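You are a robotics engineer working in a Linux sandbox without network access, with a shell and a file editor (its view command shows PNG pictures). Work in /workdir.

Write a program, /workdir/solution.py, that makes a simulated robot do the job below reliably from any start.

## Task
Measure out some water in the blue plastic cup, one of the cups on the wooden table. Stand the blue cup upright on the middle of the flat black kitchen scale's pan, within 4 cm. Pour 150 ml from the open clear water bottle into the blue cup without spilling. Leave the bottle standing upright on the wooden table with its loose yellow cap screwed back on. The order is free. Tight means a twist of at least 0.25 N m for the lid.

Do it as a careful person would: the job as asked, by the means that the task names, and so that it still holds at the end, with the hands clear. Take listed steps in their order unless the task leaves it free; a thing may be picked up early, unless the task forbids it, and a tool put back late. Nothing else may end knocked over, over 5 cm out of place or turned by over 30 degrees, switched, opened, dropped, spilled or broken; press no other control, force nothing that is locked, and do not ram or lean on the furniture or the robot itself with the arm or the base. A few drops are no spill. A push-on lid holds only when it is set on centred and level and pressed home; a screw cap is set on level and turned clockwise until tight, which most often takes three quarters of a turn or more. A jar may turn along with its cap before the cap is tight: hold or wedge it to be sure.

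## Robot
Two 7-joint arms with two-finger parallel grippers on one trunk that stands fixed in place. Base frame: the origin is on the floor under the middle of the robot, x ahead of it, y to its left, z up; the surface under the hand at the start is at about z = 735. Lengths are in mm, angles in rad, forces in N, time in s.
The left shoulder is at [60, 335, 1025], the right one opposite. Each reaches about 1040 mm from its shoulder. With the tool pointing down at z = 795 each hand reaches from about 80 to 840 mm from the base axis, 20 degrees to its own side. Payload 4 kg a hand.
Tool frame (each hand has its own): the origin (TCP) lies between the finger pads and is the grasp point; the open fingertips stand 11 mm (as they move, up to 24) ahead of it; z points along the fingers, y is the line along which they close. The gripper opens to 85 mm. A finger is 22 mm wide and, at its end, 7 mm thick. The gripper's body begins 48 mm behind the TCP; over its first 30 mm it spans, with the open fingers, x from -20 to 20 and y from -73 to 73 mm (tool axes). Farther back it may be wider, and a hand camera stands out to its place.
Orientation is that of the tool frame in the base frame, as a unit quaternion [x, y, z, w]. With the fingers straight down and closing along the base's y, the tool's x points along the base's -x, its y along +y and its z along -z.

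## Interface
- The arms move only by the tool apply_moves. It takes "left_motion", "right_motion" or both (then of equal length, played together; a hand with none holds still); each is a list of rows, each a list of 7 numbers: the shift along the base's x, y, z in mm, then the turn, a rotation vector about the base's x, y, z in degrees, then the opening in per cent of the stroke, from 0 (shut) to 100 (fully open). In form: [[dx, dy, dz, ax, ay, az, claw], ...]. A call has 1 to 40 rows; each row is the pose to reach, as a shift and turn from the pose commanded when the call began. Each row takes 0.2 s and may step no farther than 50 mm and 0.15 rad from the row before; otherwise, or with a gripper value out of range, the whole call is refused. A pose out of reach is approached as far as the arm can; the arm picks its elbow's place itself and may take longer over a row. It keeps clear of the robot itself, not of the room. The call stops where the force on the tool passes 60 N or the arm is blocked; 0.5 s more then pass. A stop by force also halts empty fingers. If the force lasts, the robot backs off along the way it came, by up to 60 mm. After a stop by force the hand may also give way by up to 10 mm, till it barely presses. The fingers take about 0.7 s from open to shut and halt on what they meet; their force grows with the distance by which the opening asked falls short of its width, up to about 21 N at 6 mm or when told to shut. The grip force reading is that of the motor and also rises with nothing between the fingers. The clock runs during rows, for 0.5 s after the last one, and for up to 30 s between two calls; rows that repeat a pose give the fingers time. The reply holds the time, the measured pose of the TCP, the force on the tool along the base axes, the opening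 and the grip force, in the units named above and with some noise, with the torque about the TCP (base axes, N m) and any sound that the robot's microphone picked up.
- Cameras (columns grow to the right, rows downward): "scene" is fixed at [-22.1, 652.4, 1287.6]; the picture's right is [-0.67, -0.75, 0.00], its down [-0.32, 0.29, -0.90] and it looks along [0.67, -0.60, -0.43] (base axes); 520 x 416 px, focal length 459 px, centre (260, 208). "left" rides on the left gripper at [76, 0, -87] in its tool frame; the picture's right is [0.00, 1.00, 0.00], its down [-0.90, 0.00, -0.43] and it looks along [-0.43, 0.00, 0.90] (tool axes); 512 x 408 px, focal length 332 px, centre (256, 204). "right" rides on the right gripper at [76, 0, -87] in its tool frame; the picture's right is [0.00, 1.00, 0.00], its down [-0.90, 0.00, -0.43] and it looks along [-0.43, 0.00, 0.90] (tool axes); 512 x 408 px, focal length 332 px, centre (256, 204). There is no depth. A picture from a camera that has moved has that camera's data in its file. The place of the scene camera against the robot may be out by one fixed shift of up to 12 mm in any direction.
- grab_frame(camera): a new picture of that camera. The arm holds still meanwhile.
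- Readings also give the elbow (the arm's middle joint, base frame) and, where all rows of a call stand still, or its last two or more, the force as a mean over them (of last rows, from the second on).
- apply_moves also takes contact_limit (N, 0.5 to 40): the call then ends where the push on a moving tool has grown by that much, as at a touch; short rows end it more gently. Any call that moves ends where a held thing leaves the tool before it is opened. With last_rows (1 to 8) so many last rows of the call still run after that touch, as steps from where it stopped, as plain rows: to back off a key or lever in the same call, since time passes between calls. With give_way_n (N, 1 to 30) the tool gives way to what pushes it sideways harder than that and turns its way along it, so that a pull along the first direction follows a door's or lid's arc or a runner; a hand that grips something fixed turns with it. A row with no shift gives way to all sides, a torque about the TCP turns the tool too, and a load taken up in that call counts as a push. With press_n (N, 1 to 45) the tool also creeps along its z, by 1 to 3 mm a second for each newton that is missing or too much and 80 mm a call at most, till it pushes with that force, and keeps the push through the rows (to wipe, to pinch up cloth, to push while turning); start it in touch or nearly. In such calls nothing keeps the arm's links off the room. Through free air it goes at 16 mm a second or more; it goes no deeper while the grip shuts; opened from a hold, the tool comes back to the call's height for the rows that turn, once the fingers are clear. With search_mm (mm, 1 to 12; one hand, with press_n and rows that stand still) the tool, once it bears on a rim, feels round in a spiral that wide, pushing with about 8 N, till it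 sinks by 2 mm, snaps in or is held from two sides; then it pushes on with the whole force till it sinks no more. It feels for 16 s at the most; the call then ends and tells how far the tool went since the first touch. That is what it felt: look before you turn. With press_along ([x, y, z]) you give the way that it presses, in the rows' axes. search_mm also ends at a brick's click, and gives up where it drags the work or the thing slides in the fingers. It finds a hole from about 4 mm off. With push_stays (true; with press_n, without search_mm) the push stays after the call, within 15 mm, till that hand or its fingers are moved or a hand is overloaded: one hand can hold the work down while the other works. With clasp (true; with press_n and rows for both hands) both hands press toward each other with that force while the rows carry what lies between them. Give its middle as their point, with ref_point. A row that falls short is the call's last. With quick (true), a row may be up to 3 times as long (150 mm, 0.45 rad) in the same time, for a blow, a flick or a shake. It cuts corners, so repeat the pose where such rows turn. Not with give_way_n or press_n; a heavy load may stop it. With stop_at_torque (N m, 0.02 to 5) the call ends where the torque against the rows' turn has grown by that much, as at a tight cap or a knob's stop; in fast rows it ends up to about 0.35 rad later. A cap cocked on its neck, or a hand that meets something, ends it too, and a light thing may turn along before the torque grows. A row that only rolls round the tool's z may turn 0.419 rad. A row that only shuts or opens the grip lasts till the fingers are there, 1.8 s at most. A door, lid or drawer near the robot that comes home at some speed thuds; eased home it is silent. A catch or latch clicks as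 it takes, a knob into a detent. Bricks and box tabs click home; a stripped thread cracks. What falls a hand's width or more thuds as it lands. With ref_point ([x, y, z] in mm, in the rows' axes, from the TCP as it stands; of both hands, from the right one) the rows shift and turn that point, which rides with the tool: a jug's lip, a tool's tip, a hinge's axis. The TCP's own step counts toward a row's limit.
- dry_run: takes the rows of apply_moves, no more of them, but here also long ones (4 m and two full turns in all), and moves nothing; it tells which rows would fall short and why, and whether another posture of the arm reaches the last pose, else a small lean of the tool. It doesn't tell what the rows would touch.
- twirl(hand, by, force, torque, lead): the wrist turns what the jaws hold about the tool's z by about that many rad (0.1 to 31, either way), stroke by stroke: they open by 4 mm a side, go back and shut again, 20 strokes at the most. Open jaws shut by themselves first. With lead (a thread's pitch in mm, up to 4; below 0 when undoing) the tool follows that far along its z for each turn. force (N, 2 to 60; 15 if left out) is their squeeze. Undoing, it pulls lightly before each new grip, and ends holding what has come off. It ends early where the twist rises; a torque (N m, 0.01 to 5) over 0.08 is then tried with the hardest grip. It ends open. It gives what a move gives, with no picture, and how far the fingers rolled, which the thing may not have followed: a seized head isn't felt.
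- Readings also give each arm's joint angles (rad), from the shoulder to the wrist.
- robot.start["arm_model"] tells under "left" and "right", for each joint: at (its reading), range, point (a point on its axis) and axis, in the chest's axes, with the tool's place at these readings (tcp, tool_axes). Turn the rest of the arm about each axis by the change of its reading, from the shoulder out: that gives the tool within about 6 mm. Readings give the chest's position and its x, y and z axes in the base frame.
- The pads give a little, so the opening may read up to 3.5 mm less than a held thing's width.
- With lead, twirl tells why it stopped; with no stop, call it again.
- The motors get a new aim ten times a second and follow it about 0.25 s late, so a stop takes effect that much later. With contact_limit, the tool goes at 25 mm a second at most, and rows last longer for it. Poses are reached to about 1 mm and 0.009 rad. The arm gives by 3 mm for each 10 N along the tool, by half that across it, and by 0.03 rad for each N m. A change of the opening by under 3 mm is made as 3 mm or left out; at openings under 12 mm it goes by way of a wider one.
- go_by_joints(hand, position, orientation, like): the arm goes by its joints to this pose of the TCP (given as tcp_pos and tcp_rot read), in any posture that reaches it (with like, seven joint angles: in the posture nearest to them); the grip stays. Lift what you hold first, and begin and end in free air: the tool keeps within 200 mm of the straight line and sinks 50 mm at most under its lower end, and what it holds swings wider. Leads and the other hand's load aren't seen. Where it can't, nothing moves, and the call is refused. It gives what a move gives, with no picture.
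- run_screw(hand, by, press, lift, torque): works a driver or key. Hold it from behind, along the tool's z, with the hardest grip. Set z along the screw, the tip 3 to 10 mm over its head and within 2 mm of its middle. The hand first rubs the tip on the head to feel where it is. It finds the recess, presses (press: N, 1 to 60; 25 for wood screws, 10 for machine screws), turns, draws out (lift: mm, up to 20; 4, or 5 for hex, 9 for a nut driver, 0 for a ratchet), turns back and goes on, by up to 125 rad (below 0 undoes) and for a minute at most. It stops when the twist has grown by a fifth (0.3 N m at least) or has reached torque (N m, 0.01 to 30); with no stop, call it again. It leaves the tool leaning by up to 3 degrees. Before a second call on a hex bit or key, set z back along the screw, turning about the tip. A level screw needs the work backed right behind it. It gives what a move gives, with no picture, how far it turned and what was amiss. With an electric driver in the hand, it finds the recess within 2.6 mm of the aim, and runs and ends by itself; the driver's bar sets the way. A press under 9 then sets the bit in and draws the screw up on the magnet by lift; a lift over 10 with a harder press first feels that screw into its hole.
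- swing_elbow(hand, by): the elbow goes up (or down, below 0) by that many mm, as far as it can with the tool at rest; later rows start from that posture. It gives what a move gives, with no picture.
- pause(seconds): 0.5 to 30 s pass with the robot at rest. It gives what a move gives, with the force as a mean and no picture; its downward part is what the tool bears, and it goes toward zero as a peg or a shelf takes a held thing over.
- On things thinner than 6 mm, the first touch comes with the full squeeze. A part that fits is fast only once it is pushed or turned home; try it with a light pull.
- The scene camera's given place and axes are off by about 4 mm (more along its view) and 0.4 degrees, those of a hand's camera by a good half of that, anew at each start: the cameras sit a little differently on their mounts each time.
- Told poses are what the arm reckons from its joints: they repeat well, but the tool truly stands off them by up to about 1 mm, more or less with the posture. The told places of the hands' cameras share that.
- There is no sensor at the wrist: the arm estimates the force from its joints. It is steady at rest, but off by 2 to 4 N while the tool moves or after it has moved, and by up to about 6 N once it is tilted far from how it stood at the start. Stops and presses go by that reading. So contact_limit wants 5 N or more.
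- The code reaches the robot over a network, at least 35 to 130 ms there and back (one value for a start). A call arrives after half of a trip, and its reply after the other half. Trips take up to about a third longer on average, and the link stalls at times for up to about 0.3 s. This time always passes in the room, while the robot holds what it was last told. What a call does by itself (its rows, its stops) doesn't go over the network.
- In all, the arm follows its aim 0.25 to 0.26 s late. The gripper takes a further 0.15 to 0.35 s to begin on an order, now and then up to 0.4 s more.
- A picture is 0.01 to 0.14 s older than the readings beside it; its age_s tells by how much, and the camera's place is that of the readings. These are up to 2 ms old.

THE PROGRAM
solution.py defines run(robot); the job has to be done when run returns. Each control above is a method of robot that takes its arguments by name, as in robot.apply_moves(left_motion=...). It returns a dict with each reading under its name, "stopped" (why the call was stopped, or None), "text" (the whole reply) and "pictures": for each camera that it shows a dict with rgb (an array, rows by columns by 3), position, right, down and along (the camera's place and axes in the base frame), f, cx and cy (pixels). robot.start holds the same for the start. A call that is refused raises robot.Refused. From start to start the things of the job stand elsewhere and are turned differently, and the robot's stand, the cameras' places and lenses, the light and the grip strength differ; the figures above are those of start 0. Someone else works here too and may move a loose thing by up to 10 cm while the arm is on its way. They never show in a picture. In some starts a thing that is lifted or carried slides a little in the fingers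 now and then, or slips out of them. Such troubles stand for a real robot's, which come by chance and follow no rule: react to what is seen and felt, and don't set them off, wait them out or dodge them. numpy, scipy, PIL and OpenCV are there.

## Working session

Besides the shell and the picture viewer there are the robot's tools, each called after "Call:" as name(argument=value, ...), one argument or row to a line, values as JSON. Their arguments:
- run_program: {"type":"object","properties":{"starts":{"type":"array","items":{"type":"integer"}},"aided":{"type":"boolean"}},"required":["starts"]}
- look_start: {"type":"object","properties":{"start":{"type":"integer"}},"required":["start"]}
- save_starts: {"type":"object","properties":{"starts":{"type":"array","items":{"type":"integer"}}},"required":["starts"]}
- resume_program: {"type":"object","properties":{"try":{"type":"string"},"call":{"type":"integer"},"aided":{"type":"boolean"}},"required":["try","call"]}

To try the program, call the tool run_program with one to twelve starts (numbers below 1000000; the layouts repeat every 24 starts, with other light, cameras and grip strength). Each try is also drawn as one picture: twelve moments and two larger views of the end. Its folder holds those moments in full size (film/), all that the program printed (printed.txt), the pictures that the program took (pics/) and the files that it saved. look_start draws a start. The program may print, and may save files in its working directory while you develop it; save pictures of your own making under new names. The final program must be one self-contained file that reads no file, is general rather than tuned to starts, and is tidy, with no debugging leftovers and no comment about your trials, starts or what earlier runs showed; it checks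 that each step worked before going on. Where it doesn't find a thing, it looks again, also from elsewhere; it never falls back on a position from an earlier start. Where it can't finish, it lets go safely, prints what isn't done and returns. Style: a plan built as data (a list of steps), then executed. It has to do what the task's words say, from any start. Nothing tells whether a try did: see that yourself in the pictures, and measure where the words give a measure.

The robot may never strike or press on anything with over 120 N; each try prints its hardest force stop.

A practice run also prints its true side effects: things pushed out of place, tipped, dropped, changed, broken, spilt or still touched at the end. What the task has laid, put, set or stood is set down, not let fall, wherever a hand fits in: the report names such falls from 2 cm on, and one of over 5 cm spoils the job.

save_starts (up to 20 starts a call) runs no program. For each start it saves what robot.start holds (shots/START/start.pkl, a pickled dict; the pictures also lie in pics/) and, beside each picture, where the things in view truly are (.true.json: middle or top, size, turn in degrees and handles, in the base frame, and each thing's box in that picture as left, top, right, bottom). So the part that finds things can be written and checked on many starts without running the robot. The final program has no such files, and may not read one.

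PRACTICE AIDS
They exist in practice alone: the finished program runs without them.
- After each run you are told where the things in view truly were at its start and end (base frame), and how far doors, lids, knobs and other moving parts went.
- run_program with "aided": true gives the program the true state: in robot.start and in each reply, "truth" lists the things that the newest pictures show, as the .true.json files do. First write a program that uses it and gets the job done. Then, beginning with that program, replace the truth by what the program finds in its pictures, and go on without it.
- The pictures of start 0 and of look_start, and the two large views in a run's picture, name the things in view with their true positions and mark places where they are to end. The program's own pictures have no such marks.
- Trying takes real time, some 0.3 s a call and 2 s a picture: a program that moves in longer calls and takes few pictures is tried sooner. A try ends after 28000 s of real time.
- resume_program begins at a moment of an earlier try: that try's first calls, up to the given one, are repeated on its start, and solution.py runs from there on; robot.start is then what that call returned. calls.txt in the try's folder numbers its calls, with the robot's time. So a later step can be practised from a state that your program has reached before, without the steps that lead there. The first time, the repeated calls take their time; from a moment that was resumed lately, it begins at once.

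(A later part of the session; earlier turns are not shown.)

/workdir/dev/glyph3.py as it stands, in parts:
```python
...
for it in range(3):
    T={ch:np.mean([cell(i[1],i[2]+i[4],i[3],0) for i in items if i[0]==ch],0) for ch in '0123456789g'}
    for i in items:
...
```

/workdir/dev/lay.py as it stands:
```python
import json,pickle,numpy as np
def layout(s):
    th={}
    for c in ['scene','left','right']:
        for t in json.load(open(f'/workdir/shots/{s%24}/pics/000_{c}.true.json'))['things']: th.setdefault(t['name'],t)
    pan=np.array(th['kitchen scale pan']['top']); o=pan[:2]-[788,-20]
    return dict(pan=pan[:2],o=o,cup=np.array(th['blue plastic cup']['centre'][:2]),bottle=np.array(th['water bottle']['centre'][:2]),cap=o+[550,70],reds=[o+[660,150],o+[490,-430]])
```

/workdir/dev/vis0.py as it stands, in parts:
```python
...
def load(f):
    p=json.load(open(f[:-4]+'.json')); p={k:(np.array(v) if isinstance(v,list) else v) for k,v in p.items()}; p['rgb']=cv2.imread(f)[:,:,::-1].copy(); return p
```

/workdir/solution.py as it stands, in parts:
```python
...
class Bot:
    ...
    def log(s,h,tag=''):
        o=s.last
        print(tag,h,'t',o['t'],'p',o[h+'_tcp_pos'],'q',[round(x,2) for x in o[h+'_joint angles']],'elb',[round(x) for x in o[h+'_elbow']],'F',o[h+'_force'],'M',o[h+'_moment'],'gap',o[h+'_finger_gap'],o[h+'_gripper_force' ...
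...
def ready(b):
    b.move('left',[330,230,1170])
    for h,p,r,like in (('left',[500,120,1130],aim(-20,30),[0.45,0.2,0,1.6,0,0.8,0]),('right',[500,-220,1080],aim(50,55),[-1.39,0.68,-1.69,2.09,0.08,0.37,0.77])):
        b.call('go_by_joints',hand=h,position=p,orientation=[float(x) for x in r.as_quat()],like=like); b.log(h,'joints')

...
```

```bash
cd /workdir/dev
cat > p1_base.py <<'E'
"""Stand the blue cup on the kitchen scale, pour 150 ml into it and cap the bottle again.

The left hand carries the cup, reads the scale and screws the cap on; the right hand
works the bottle. Lengths are in mm and angles in degrees, in the base frame.
"""
from collections import namedtuple
from functools import cached_property, lru_cache

import cv2
import numpy as np
from scipy.spatial.transform import Rotation

# ---------------------------------------------------------------- the job and its things

WANTED_G = 150
SHORTFALL_G = 3
CAP_TORQUE = 0.45

TABLE = 735.0
PAN = TABLE + 18
PANEL_SIZE = (60.0, 24.5)
PANEL_TO_PAN = np.array([104.0, 0.0])
CUP_HEIGHT, CUP_RADIUS, CUP_FOOT_RADIUS = 120.0, 48.5, 30.0
RIM_HEIGHT, RIM_RADIUS = 118.5, 47.0
WALL_SLANT = 11.0
BOTTLE_HEIGHT, BOTTLE_RADIUS, MOUTH_RADIUS = 213.0, 32.0, 13.0
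RING_HEIGHT, RING_RADIUS = 198.0, 15.0
BOTTLE_DEPTHS, BOTTLE_RADII = [0, 13, 14, 22, 78, 213], [13, 13, 17, 17, 32, 32]
CAP_HEIGHT, CAP_RADIUS = 13.0, 16.0

# ---------------------------------------------------------------- the robot

SHOULDER = {"left": np.array([60.0, 335.0, 1025.0]), "right": np.array([60.0, -335.0, 1025.0])}
WRIST_LENGTH = 310.0
STRETCH_RANGE = (330.0, 712.0)
FULL_OPENING = 85.0
UP = np.array([0.0, 0.0, 1.0])

# Balls (x, y, z, radius in tool axes) that cover a hand with its cameras and wrist.
HAND_BALLS = np.array([
    [0, -55, -55, 22], [0, 55, -55, 22], [0, 0, -70, 25], [0, 0, -110, 42], [0, 0, -155, 48],
    [0, 0, -205, 48], [0, 0, -255, 48], [0, 0, -310, 55], [80, 0, -97, 32],
    [62, -25, -165, 30], [62, 25, -165, 30]], float)


class Trouble(Exception):
    """A step did not work."""


# ---------------------------------------------------------------- geometry

def at(xy, z):
    return np.array([xy[0], xy[1], z], float)


def apart(a, b):
    """Distance between two places as seen from above."""
    return float(np.hypot(a[0] - b[0], a[1] - b[1]))


def level(heading):
    return np.array([np.cos(np.radians(heading)), np.sin(np.radians(heading)), 0.0])


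def bearing(hand, place):
    """Heading from a shoulder to a place."""
    dx, dy = np.asarray(place)[:2] - SHOULDER[hand][:2]
    return float(np.degrees(np.arctan2(dy, dx)))


def turn(axis, degrees):
    return Rotation.from_rotvec(np.asarray(axis) * np.radians(degrees))


def aim(heading, lean):
    """Tool leaning from straight down toward a heading, its camera on the upper side."""
    return Rotation.from_euler("ZYZ", [heading, 180 - lean, 180], degrees=True)


def strain(hand, pos, rot):
    """How far a pose puts the wrist outside its comfortable range."""
    stretch = np.linalg.norm(pos - WRIST_LENGTH * rot.apply(UP) - SHOULDER[hand])
    return max(STRETCH_RANGE[0] - stretch, stretch - STRETCH_RANGE[1], 0.0)


def hand_balls(pos, rot, gap):
    fingers = [[0, side * (gap / 2 + out), z, r] for side in (-1, 1)
               for out, z, r in ((4, 10, 11), (10, -22, 16))]
    balls = np.vstack([HAND_BALLS, fingers])
    return np.column_stack([pos + rot.apply(balls[:, :3]), balls[:, 3]])


def room(pos, rot, gap, posts):
    """Least clearance between a hand and upright posts, each given as x, y, top, radius."""
    if not len(posts):
        return np.inf
    balls, posts = hand_balls(pos, rot, gap)[:, None], np.asarray(posts, float)[None]
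    aside = np.linalg.norm(balls[..., :2] - posts[..., :2], axis=-1) - posts[..., 3]
    above = balls[..., 2] - posts[..., 2]
    return float((np.hypot(np.maximum(aside, 0), np.maximum(above, 0)) - balls[..., 3]).min())


def detour(start, goal, posts, width):
    """A point to pass on the way, so that a thing of this radius keeps off the posts."""
    start, goal = np.asarray(start)[:2], np.asarray(goal)[:2]
    offsets = np.mgrid[-240:241:20, -240:241:20].reshape(2, -1).T
    vias = (start + goal) / 2 + offsets
    share = np.linspace(0, 1, 25)[:, None, None]
    path = np.concatenate([start + share * (vias - start), goal + share * (vias - goal)])
    cost = (np.linalg.norm(vias - start, axis=1) + np.linalg.norm(vias - goal, axis=1)
            + 0.05 * np.linalg.norm(offsets, axis=1))
    for post in posts:
        wanted = min(post[3] + width, apart(post, start), apart(post, goal))
        nearest = np.linalg.norm(path - np.asarray(post[:2]), axis=-1).min(axis=0)
        cost += 30 * np.maximum(wanted - nearest, 0)
    return vias[cost.argmin()]

E
python3 - <<'E'
font=open('/workdir/dev/font.txt').read().split('\n')
body='''
# ---------------------------------------------------------------- seeing

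Cup = namedtuple("Cup", "xy colour")
Panel = namedtuple("Panel", "xy heading grams match")

# The scale's digits and its "g", one character to the millimetre.
FONT = """
'''+'\n'.join(l+'|' for l in font)+'''
"""
'''
open('/workdir/dev/p2_font.py','w').write(body)
E
cat > p2_see.py <<'E'
DIGIT_PITCH = 11.6
TEXT_SIZE = (56, 22)
MOST_GRAMS = 400


class View:
    """A hand camera's picture, with the means to look up places in it."""

    def __init__(self, picture, pos, rot, gap):
        self.rgb = np.asarray(picture["rgb"], np.float32)
        self.eye = np.asarray(picture["position"], float)
        self.axes = np.array([picture[key] for key in ("right", "down", "along")], float)
        self.focal = picture["f"]
        self.middle = np.array([picture["cx"], picture["cy"]]) - 0.5
        self.hand = pos, rot, gap

    def pixels(self, points):
        local = (points - self.eye) @ self.axes.T
        pixels = self.middle + self.focal * local[..., :2] / np.maximum(local[..., 2:], 1.0)
        return np.clip(pixels, -4000, 4000).astype(np.float32)

    def sample(self, image, points):
        """Values of an image at a 2-D array of places; zero outside the picture."""
        return cv2.remap(image, self.pixels(points), None, cv2.INTER_LINEAR)

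    @cached_property
    def clear(self):
        """One wherever the hand's own fingers are not in the way."""
        pos, rot, gap = self.hand
        mask = np.ones(self.rgb.shape[:2], np.float32)
        inner = gap / 2 - 2
        tip = np.interp(gap, [0, 50, 85], [26, 23, 14])
        for side in (-1, 1):
            for half, ys, zs in ((13, (inner, inner + 16), (-35, tip)),
                                 (21, (inner - 4, 76), (-60, tip - 42))):
                box = np.array([[x, side * y, z] for x in (-half, half) for y in ys for z in zs])
                hull = cv2.convexHull(self.pixels(pos + rot.apply(box)).astype(np.int32))
                cv2.fillConvexPoly(mask, hull, 0.0)
        return mask

    @cached_property
    def white(self):
        return self.rgb.min(axis=2)

    @cached_property
    def yellow(self):
        red, green, blue = np.moveaxis(self.rgb, 2, 0)
        return np.maximum(green - blue - 0.5 * np.abs(red - green), 0)

    @cached_property
    def tints(self):
        """Logarithms of red over green and of green over blue."""
        red, green, blue = np.moveaxis(np.log(cv2.GaussianBlur(self.rgb, (0, 0), 0.8) + 10), 2, 0)
        return red - green, green - blue

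    @cached_property
    def wood(self):
        """One wherever the picture has the colour of the table."""
        warm, golden = self.tints
        rough = (warm > 0.08) & (warm < 0.45) & (golden > 0.2) & (golden < 0.7)
        if rough.sum() < 2000:
            return np.zeros_like(warm)
        like = ((np.abs(warm - np.median(warm[rough])) < 0.11)
                & (np.abs(golden - np.median(golden[rough])) < 0.17))
        return (like & (self.rgb[..., 0] > 60)) * self.clear


def grid(middle, z, half, step=1.0):
    """Places on a level square: rows run along x and columns along y."""
    ticks = np.arange(-half, half + step / 2, step)
    xs, ys = np.meshgrid(middle[0] + ticks, middle[1] + ticks, indexing="ij")
    return np.dstack([xs, ys, np.full_like(xs, z)])


def band(inner, outer):
    """Kernel that averages over a ring."""
    size = int(np.ceil(outer))
    distance = np.hypot(*np.mgrid[-size:size + 1, -size:size + 1])
    kernel = ((distance >= inner) & (distance <= outer)).astype(np.float32)
    return kernel / kernel.sum()


def peaks(score, places, least, spacing):
    """Places of the best scores, best first."""
    score, found = score.copy(), []
    while len(found) < 5 and score.max() > least:
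        found.append(places[np.unravel_index(score.argmax(), score.shape)])
        score[np.linalg.norm(places - found[-1], axis=-1) < spacing] = 0
    return found


def fit_ring(view, image, middle, radius, contrast):
    """Refine a bright level ring. Gives its middle, its radius and the share of it seen."""
    spokes = np.array([level(angle) for angle in range(0, 360, 5)])
    steps = np.arange(-8, 8.01, 0.25)
    design = np.column_stack([spokes[:, :2], np.ones(len(spokes))])
    for _ in range(2):
        places = middle + spokes[:, None] * (radius + steps)[None, :, None]
        profile = cv2.GaussianBlur(view.sample(image, places), (9, 1), 2.0)
        ridge = profile[:, 16:-16] - np.maximum(profile[:, :-32], profile[:, 32:])
        offset = steps[16:-16][ridge.argmax(axis=1)]
        seen = (ridge.max(axis=1) > contrast) & (view.sample(view.clear, places).min(axis=1) > 0.5)
        weight = seen.astype(float)
        if seen.sum() < 12:
            return middle, radius, 0.0
        for _ in range(8):
            shift = np.linalg.lstsq(design * weight[:, None], offset * weight, rcond=None)[0]
            miss = np.abs(offset - design @ shift)
            weight = seen / np.sqrt(1 + (miss / 0.6) ** 2)
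        middle, radius = middle + at(shift, 0), radius + shift[2]
    return middle, radius, float(np.mean(seen & (miss < 1.3)))


def find_rings(view, image, near, z, half, radius, contrast):
    """Middles of the bright level rings of one size at one height, clearest first."""
    places = grid(near, z, half + radius + 8)
    chart = cv2.GaussianBlur(view.sample(image, places), (0, 0), 0.7)
    disc = cv2.getStructuringElement(cv2.MORPH_ELLIPSE, (9, 9))
    ridge = np.clip(cv2.morphologyEx(chart, cv2.MORPH_TOPHAT, disc) / (3 * contrast), 0, 1)
    ridge *= view.sample(view.clear, places)
    on, inside, outside = (cv2.filter2D(ridge, -1, band(radius + a, radius + b))
                           for a, b in ((-1.3, 1.3), (-8, -4.5), (4.5, 8)))
    rings = []
    for guess in peaks(on - 0.5 * (inside + outside), places, 0.22, radius):
        middle, size, share = fit_ring(view, image, guess, radius, contrast)
        if share > 0.4 and abs(size - radius) < 1.2 + 0.03 * radius and apart(middle, near) < half:
            rings.append((share, middle[:2]))
    return [middle for _, middle in sorted(rings, key=lambda ring: -ring[0])]


def cup_colour(view, xy, foot):
    """'blue' or 'other' by the outer wall, or None where the picture does not show it."""
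    spokes = np.array([level(angle) for angle in range(0, 360, 6)])
    heights = np.linspace(25, 100, 10)[:, None, None]
    radii = np.interp(heights, [0, CUP_HEIGHT], [CUP_FOOT_RADIUS, RIM_RADIUS]) - 2
    wall = at(xy, foot) + spokes * radii + UP * heights
    sight = view.eye - wall
    at_rim = wall + sight * (foot + CUP_HEIGHT - wall[..., 2:]) / sight[..., 2:]
    shown = ((np.linalg.norm(at_rim[..., :2] - xy, axis=-1) > CUP_RADIUS + 4)
             & ((sight * spokes).sum(axis=-1) > 0) & (view.sample(view.clear, wall) > 0.9))
    if shown.sum() < 25:
        return None
    red, _, blue = np.median(view.sample(view.rgb, wall)[shown], axis=0)
    return "blue" if blue > 1.15 * red + 5 else "other"


def find_cups(view, near, half, foot=TABLE):
    rims = find_rings(view, view.white, near, foot + RIM_HEIGHT, half, RIM_RADIUS, 7.0)
    return [Cup(xy, cup_colour(view, xy, foot)) for xy in rims]


def find_neck(view, near, half):
    """Where the open bottle stands, by the yellow ring on its neck."""
    rings = find_rings(view, view.yellow, near, TABLE + RING_HEIGHT, half, RING_RADIUS, 7.0)
    return rings[0] if rings else None


def find_cap(view, near, half, foot=TABLE):
    """The middle of the yellow cap, lying level at this height."""
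    warm, golden = view.tints
    places = grid(near, foot + CAP_HEIGHT / 2, half + 40, 0.5 if half < 150 else 1.0)
    area = apart(places[0, 0], places[0, 1]) ** 2
    chart = view.sample(golden - np.abs(warm), places)
    clear = view.sample(view.clear, places)
    found = []
    for threshold in (0.42, 0.33, 0.55):
        mask = cv2.morphologyEx((chart > threshold).astype(np.uint8), cv2.MORPH_OPEN, np.ones((5, 5)))
        for outline in cv2.findContours(mask, cv2.RETR_EXTERNAL, cv2.CHAIN_APPROX_NONE)[0]:
            if not 600 < cv2.contourArea(outline) * area < 1600:
                continue
            (column, row), sides, _ = cv2.fitEllipse(outline)
            middle = places[0, 0, :2] + np.array([row, column]) * np.sqrt(area)
            slope = apart(view.eye, middle) / (view.eye[2] - foot)
            narrow, wide = np.array(sorted(sides)) * np.sqrt(area)
            misfit = abs(narrow - 2 * CAP_RADIUS) + abs(wide - 2 * CAP_RADIUS - CAP_HEIGHT * slope)
            full = cv2.contourArea(outline) / (np.pi / 4 * sides[0] * sides[1])
            solid = chart[int(row), int(column)] > 0.25
            whole = clear[outline[:, 0, 1], outline[:, 0, 0]].min() > 0.5
            if misfit < 9 and full > 0.95 and solid and whole and apart(middle, near) < half:
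                found.append((misfit, middle))
    return min(found, key=lambda cap: cap[0])[1] if found else None


def standardised(rows):
    rows = rows - rows.mean(axis=-1, keepdims=True)
    return rows / (np.linalg.norm(rows, axis=-1, keepdims=True) + 1e-6)


@lru_cache(maxsize=None)
def text_templates():
    """The display for each weight, sharp and blurred, at two pixels to the millimetre."""
    lines = [line.split("|")[:-1] for line in FONT.strip("\n").split("\n")]
    glyphs = {char: np.array([[" .+#".index(dot) / 3 for dot in line[i]] for line in lines], np.float32)
              for i, char in enumerate("0123456789g")}
    width, height = 2 * TEXT_SIZE[0], 2 * TEXT_SIZE[1]
    templates = []
    for grams in range(MOST_GRAMS):
        digits = str(grams)
        zoom = 2 * (0.935 if len(digits) == 3 else 1.0)
        left = -((len(digits) + 0.5) * DIGIT_PITCH + 12.7) / 2
        starts = [i * DIGIT_PITCH - 0.2 for i in range(len(digits))] + [(len(digits) + 0.5) * DIGIT_PITCH]
        text = np.zeros((height, width), np.float32)
        for char, start in zip(digits + "g", starts):
            warp = np.array([[zoom, 0, (left + start + 0.5) * zoom + width / 2 - 0.5],
                             [0, zoom, -9.5 * zoom + height / 2 - 0.5]])
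            text += cv2.warpAffine(glyphs[char], warp, (width, height))
        templates.append([cv2.GaussianBlur(text, (0, 0), blur).ravel() for blur in (0.6, 1.6, 2.6)])
    return standardised(np.array(templates))


def read_panel(view, xy, heading):
    """Read the scale's display that lies about here, its text upright toward the heading."""
    width, height = 2 * TEXT_SIZE[0], 2 * TEXT_SIZE[1]
    across = (np.arange(width + 24) - (width + 23) / 2)[None, :, None] / 2
    down = (np.arange(height + 24) - (height + 23) / 2)[:, None, None] / 2
    green = view.sample(view.rgb, at(xy, PAN + 1) + across * level(heading - 90) - down * level(heading))[..., 1]
    ink = 1 - green / (cv2.morphologyEx(green, cv2.MORPH_CLOSE, np.ones((13, 13))) + 1)
    shifts = [(row, column) for row in range(-2, 3) for column in range(-2, 3)]
    cuts = np.array([ink[12 + r:12 + r + height, 12 + c:12 + c + width].ravel() for r, c in shifts])
    templates = text_templates()
    match = (templates.reshape(-1, width * height) @ standardised(cuts).T).reshape(MOST_GRAMS, -1, len(shifts))
    grams, _, best = np.unravel_index(match.argmax(), match.shape)
    row, column = shifts[best]
    moved = (column * level(heading - 90) - row * level(heading))[:2] / 2
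    return Panel(xy + moved, heading, int(grams), float(match.max()))


def find_panel(view, near, half):
    """The scale's display: a bright oblong of the right size that shows a weight."""
    places = grid(near, PAN + 1, half + 40)
    chart = view.sample(view.white, places)
    tried, best = [], None
    for threshold in range(70, 250, 12):
        for outline in cv2.findContours((chart > threshold).astype(np.uint8), cv2.RETR_LIST,
                                        cv2.CHAIN_APPROX_NONE)[0]:
            if not 130 < len(outline) < 260:
                continue
            outline = cv2.convexHull(outline)
            short, long = sorted(cv2.minAreaRect(outline)[1])
            if abs(long + 1 - PANEL_SIZE[0]) > 4 or abs(short + 1 - PANEL_SIZE[1]) > 3.5:
                continue
            moments = cv2.moments(outline)
            xy = places[0, 0, :2] + np.array([moments["m01"], moments["m10"]]) / moments["m00"]
            if sum(apart(xy, other) < 5 for other in tried) >= 4:
                continue
            tried.append(xy)
            slant = np.degrees(np.arctan2(2 * moments["mu11"], moments["mu20"] - moments["mu02"])) / 2
            for heading in (-slant, 180 - slant):
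                panel = read_panel(view, xy, heading)
                if panel.match > 0.75 and (best is None or panel.match > best.match):
                    best = panel
    return best


def pan_middle(panel):
    return panel.xy + turn(UP, panel.heading).apply(at(PANEL_TO_PAN, 0))[:2]

E
cat > tv.py <<'E'
import sys,time,pickle,glob
sys.path.insert(0,'/workdir/dev')
exec(''.join(open(f'/workdir/dev/{f}.py').read() for f in ('p1_base','p2_font','p2_see')))
from lay import layout
np.set_printoptions(precision=1,suppress=True,linewidth=200)
def view_of(d,h): return View(d['pictures'][h],np.array(d[h+'_tcp_pos']),Rotation.from_quat(d[h+'_tcp_rot']),d[h+'_finger_gap'])
def vload(f,h=None):
    p=pickle.load(open(f,'rb')); l=p['last']
    h=h or min(('left','right'),key=lambda h:np.linalg.norm(np.array(l[h+'_tcp_pos'])-p['position']))
    v=View(p,np.array(l[h+'_tcp_pos']),Rotation.from_quat(l[h+'_tcp_rot']),l[h+'_finger_gap']); v.truth={t['name']:t for t in p.get('truth') or []}; return v
if __name__=='__main__':
  for s in range(24):
    L=layout(s); d=pickle.load(open(f'/workdir/shots/{s}/start.pkl','rb'))
    for h in ('right','left'):
        if d[h+'_tcp_pos'][1]>400: continue
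        v=view_of(d,h); t=time.time(); c=np.array([700,-80.])
        cups=find_cups(v,c,480); n=find_neck(v,c,480); k=find_cap(v,c,480); p=find_panel(v,c,480)
        e=lambda a,b: '-' if a is None else str(a-b)
        print(s,h[0],'cups',[(round(min(apart(x.xy,y) for y in L['reds']+[L['cup']])),x.colour,'B' if apart(x.xy,L['cup'])<20 else '') for x in cups],'neck',e(n,L['bottle']),'cap',e(k,L['cap']),'pan',p and (str(pan_middle(p)-L['pan']),round(p.heading),p.grams,round(p.match,2)),round(time.time()-t,1))
E
python3 tv.py
```

```text
0 r cups [(4, 'other', '')] neck [2.4 4.1] cap - pan ('[3.5 2.9]', 0, 0, 0.96) 1.4
0 l cups [(6, 'other', ''), (7, 'blue', 'B')] neck [-4.7  5. ] cap [-4.4  3.6] pan None 1.0
1 r cups [] neck [1.8 5.3] cap [1.8 3.2] pan ('[2.  3.1]', 0, 0, 0.96) 0.9
1 l cups [(4, 'other', ''), (5, 'blue', 'B')] neck [-2.4  1.6] cap [-3.2  1.8] pan None 0.8
2 r cups [(6, 'other', '')] neck - cap [-5.1 -1.2] pan ('[-7.  -1.5]', 0, 0, 0.97) 0.8
2 l cups [(4, 'blue', 'B'), (2, 'other', '')] neck [-0.7  0.5] cap [-2.5  0.1] pan None 1.1
3 r cups [(5, 'other', '')] neck [-0.3  1.3] cap - pan ('[-3.   1.9]', 0, 0, 0.97) 1.1
3 l cups [(1, 'other', ''), (1, 'blue', 'B')] neck - cap [ 0.4 -0.9] pan ('[ 0.2 -0.6]', 0, 0, 0.95) 0.9
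4 r cups [] neck [2.6 2.9] cap [2.5 4.6] pan ('[1.5 3.5]', 0, 0, 0.96) 0.9
5 r cups [(2, 'other', '')] neck [-1.3  1.3] cap - pan ('[-2.2 -0.1]', 0, 0, 0.97) 1.0
6 r cups [(3, 'other', '')] neck [2.7 1.1] cap [3.5 1.1] pan ('[2.5 0.4]', 0, 0, 0.96) 0.9
7 r cups [(2, 'other', '')] neck [ 2.2 -1.2] cap - pan ('[-0.4 -1.5]', 0, 0, 0.96) 1.0
7 l cups [(2, 'other', '')] neck - cap [-2.5 -2.5] pan None 1.1
8 r cups [(2, 'other', '')] neck [0.6 1.8] cap [1.8 1.3] pan ('[-0.5 -0.4]', 0, 0, 0.97) 1.1
9 r cups [(8, 'other', '')] neck [-4.2 -3.6] cap [-5.  -4.1] pan ('[-6. -4.]', 0, 0, 0.96) 1.0
9 l cups [(2, 'other', ''), (2, 'other', 'B')] neck [ 1.4 -2.2] cap [ 1.  -0.7] pan None 1.1
10 r cups [(7, 'other', '')] neck [-1.1  3.5] cap [-1.2  4.4] pan None 0.9
10 l cups [(5, 'other', '')] neck - cap [ 3.3 -0.3] pan None 1.0
11 r cups [(4, 'other', '')] neck [5.6 2.1] cap [3.9 1.9] pan None 1.0
12 r cups [(7, 'other', '')] neck [9.  2.9] cap [6.2 5. ] pan None 0.9
12 l cups [(2, 'other', '')] neck - cap [-1.1  0.3] pan None 0.8
13 r cups [(1, 'other', '')] neck [0.4 1.3] cap [0.4 0.9] pan None 1.0
14 r cups [(4, 'other', '')] neck [0.5 3. ] cap [1.  1.7] pan ('[1. 1.]', 0, 0, 0.95) 0.9
14 l cups [(6, 'other', '')] neck [-2.8  2.3] cap [-4.2  0.7] pan None 1.0
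15 r cups [(4, 'other', '')] neck [1.7 2. ] cap [1.6 1.6] pan None 1.0
16 r cups [] neck [ 2.8 -3. ] cap [ 2.3 -4.2] pan ('[ 0.6 -6.7]', -1, 0, 0.88) 0.9
16 l cups [(5, 'other', ''), (7, 'other', 'B')] neck [-3.4 -0.8] cap [-5.1 -0.2] pan ('[-6.   1.4]', 0, 0, 0.97) 1.1
17 r cups [(3, 'other', ''), (2, 'other', '')] neck [-2.3 -1. ] cap [-2.1 -0.3] pan ('[-3.5 -1.3]', 0, 0, 0.95) 1.0
17 l cups [(2, 'other', '')] neck - cap [-1.7 -1.5] pan ('[-3.  -1.1]', 0, 0, 0.95) 0.9
18 r cups [] neck [0. 1.] cap [-0.5  1.1] pan ('[-2.5 -0.4]', 0, 0, 0.97) 0.9
18 l cups [(3, 'other', '')] neck - cap [ 2.4 -0.1] pan None 0.9
19 r cups [] neck [-0.1 -2.5] cap [-0.7 -4. ] pan ('[-2.  -4.6]', 0, 0, 0.97) 0.9
19 l cups [(6, 'other', ''), (4, 'blue', 'B')] neck - cap - pan None 0.9
20 r cups [(3, 'other', ''), (8, 'other', '')] neck [ 1.5 -3.5] cap [ 3.4 -4.7] pan None 0.9
20 l cups [(2, 'other', ''), (3, 'blue', 'B')] neck - cap [0.9 1.5] pan ('[-1.   3.5]', 0, 0, 0.98) 0.8
21 r cups [(1, 'other', '')] neck - cap [-1.5  0.3] pan None 1.0
21 l cups [(2, 'other', ''), (2, 'blue', 'B')] neck - cap [-1.4  0. ] pan ('[-2.3  4.1]', 2, 0, 0.91) 1.2
22 r cups [(5, 'other', ''), (2, 'other', '')] neck [ 0.9 -0.1] cap [2.  1.1] pan ('[-1.  -2.4]', -1, 0, 0.94) 1.1
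22 l cups [(4, 'other', ''), (6, 'blue', 'B')] neck - cap [-3.7 -1.2] pan None 1.0
23 r cups [] neck [ 3.4 -3.5] cap [2.1 0. ] pan ('[ 0.9 -3.4]', -1, 0, 0.94) 1.2
```

```bash
cd /workdir; ls; ls dev; cat dev/p1_base.py
```

```text
dev
pics
runs
shots
solution.py
start0
base.py
core.py
e1.py
e2.py
e3.py
e4.py
e5.py
font.txt
g.png
glyph.py
glyph2.py
glyph3.py
grid.py
half.py
ink.pkl
kin.py
lay.py
lib3.py
m0.png
m1.png
m2.png
m3.png
m4.png
m5.png
m6.png
m7.png
mont.py
p1_base.py
p2_font.py
p2_see.py
sim1.py
sim2.py
summ.py
tv.py
vis0.py
vol.py
z.py
"""Stand the blue cup on the kitchen scale, pour 150 ml into it and cap the bottle again.

The left hand carries the cup, reads the scale and screws the cap on; the right hand
works the bottle. Lengths are in mm and angles in degrees, in the base frame.
"""
from collections import namedtuple
from functools import cached_property, lru_cache

import cv2
import numpy as np
from scipy.spatial.transform import Rotation

# ---------------------------------------------------------------- the job and its things

WANTED_G = 150
SHORTFALL_G = 3
CAP_TORQUE = 0.45

TABLE = 735.0
PAN = TABLE + 18
PANEL_SIZE = (60.0, 24.5)
PANEL_TO_PAN = np.array([104.0, 0.0])
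CUP_HEIGHT, CUP_RADIUS, CUP_FOOT_RADIUS = 120.0, 48.5, 30.0
RIM_HEIGHT, RIM_RADIUS = 118.5, 47.0
WALL_SLANT = 11.0
BOTTLE_HEIGHT, BOTTLE_RADIUS, MOUTH_RADIUS = 213.0, 32.0, 13.0
RING_HEIGHT, RING_RADIUS = 198.0, 15.0
BOTTLE_DEPTHS, BOTTLE_RADII = [0, 13, 14, 22, 78, 213], [13, 13, 17, 17, 32, 32]
CAP_HEIGHT, CAP_RADIUS = 13.0, 16.0

# ---------------------------------------------------------------- the robot

SHOULDER = {"left": np.array([60.0, 335.0, 1025.0]), "right": np.array([60.0, -335.0, 1025.0])}
WRIST_LENGTH = 310.0
STRETCH_RANGE = (330.0, 712.0)
FULL_OPENING = 85.0
UP = np.array([0.0, 0.0, 1.0])

# Balls (x, y, z, radius in tool axes) that cover a hand with its cameras and wrist.
HAND_BALLS = np.array([
    [0, -55, -55, 22], [0, 55, -55, 22], [0, 0, -70, 25], [0, 0, -110, 42], [0, 0, -155, 48],
    [0, 0, -205, 48], [0, 0, -255, 48], [0, 0, -310, 55], [80, 0, -97, 32],
    [62, -25, -165, 30], [62, 25, -165, 30]], float)


class Trouble(Exception):
    """A step did not work."""


# ---------------------------------------------------------------- geometry

def at(xy, z):
    return np.array([xy[0], xy[1], z], float)


def apart(a, b):
    """Distance between two places as seen from above."""
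    return float(np.hypot(a[0] - b[0], a[1] - b[1]))


def level(heading):
    return np.array([np.cos(np.radians(heading)), np.sin(np.radians(heading)), 0.0])


def bearing(hand, place):
    """Heading from a shoulder to a place."""
    dx, dy = np.asarray(place)[:2] - SHOULDER[hand][:2]
    return float(np.degrees(np.arctan2(dy, dx)))


def turn(axis, degrees):
    return Rotation.from_rotvec(np.asarray(axis) * np.radians(degrees))


def aim(heading, lean):
    """Tool leaning from straight down toward a heading, its camera on the upper side."""
    return Rotation.from_euler("ZYZ", [heading, 180 - lean, 180], degrees=True)


def strain(hand, pos, rot):
    """How far a pose puts the wrist outside its comfortable range."""
    stretch = np.linalg.norm(pos - WRIST_LENGTH * rot.apply(UP) - SHOULDER[hand])
    return max(STRETCH_RANGE[0] - stretch, stretch - STRETCH_RANGE[1], 0.0)


def hand_balls(pos, rot, gap):
    fingers = [[0, side * (gap / 2 + out), z, r] for side in (-1, 1)
               for out, z, r in ((4, 10, 11), (10, -22, 16))]
    balls = np.vstack([HAND_BALLS, fingers])
    return np.column_stack([pos + rot.apply(balls[:, :3]), balls[:, 3]])


def room(pos, rot, gap, posts):
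    """Least clearance between a hand and upright posts, each given as x, y, top, radius."""
    if not len(posts):
        return np.inf
    balls, posts = hand_balls(pos, rot, gap)[:, None], np.asarray(posts, float)[None]
    aside = np.linalg.norm(balls[..., :2] - posts[..., :2], axis=-1) - posts[..., 3]
    above = balls[..., 2] - posts[..., 2]
    return float((np.hypot(np.maximum(aside, 0), np.maximum(above, 0)) - balls[..., 3]).min())


def detour(start, goal, posts, width):
    """A point to pass on the way, so that a thing of this radius keeps off the posts."""
    start, goal = np.asarray(start)[:2], np.asarray(goal)[:2]
    offsets = np.mgrid[-240:241:20, -240:241:20].reshape(2, -1).T
    vias = (start + goal) / 2 + offsets
    share = np.linspace(0, 1, 25)[:, None, None]
    path = np.concatenate([start + share * (vias - start), goal + share * (vias - goal)])
    cost = (np.linalg.norm(vias - start, axis=1) + np.linalg.norm(vias - goal, axis=1)
            + 0.05 * np.linalg.norm(offsets, axis=1))
    for post in posts:
        wanted = min(post[3] + width, apart(post, start), apart(post, goal))
        nearest = np.linalg.norm(path - np.asarray(post[:2]), axis=-1).min(axis=0)
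        cost += 30 * np.maximum(wanted - nearest, 0)
    return vias[cost.argmin()]
```

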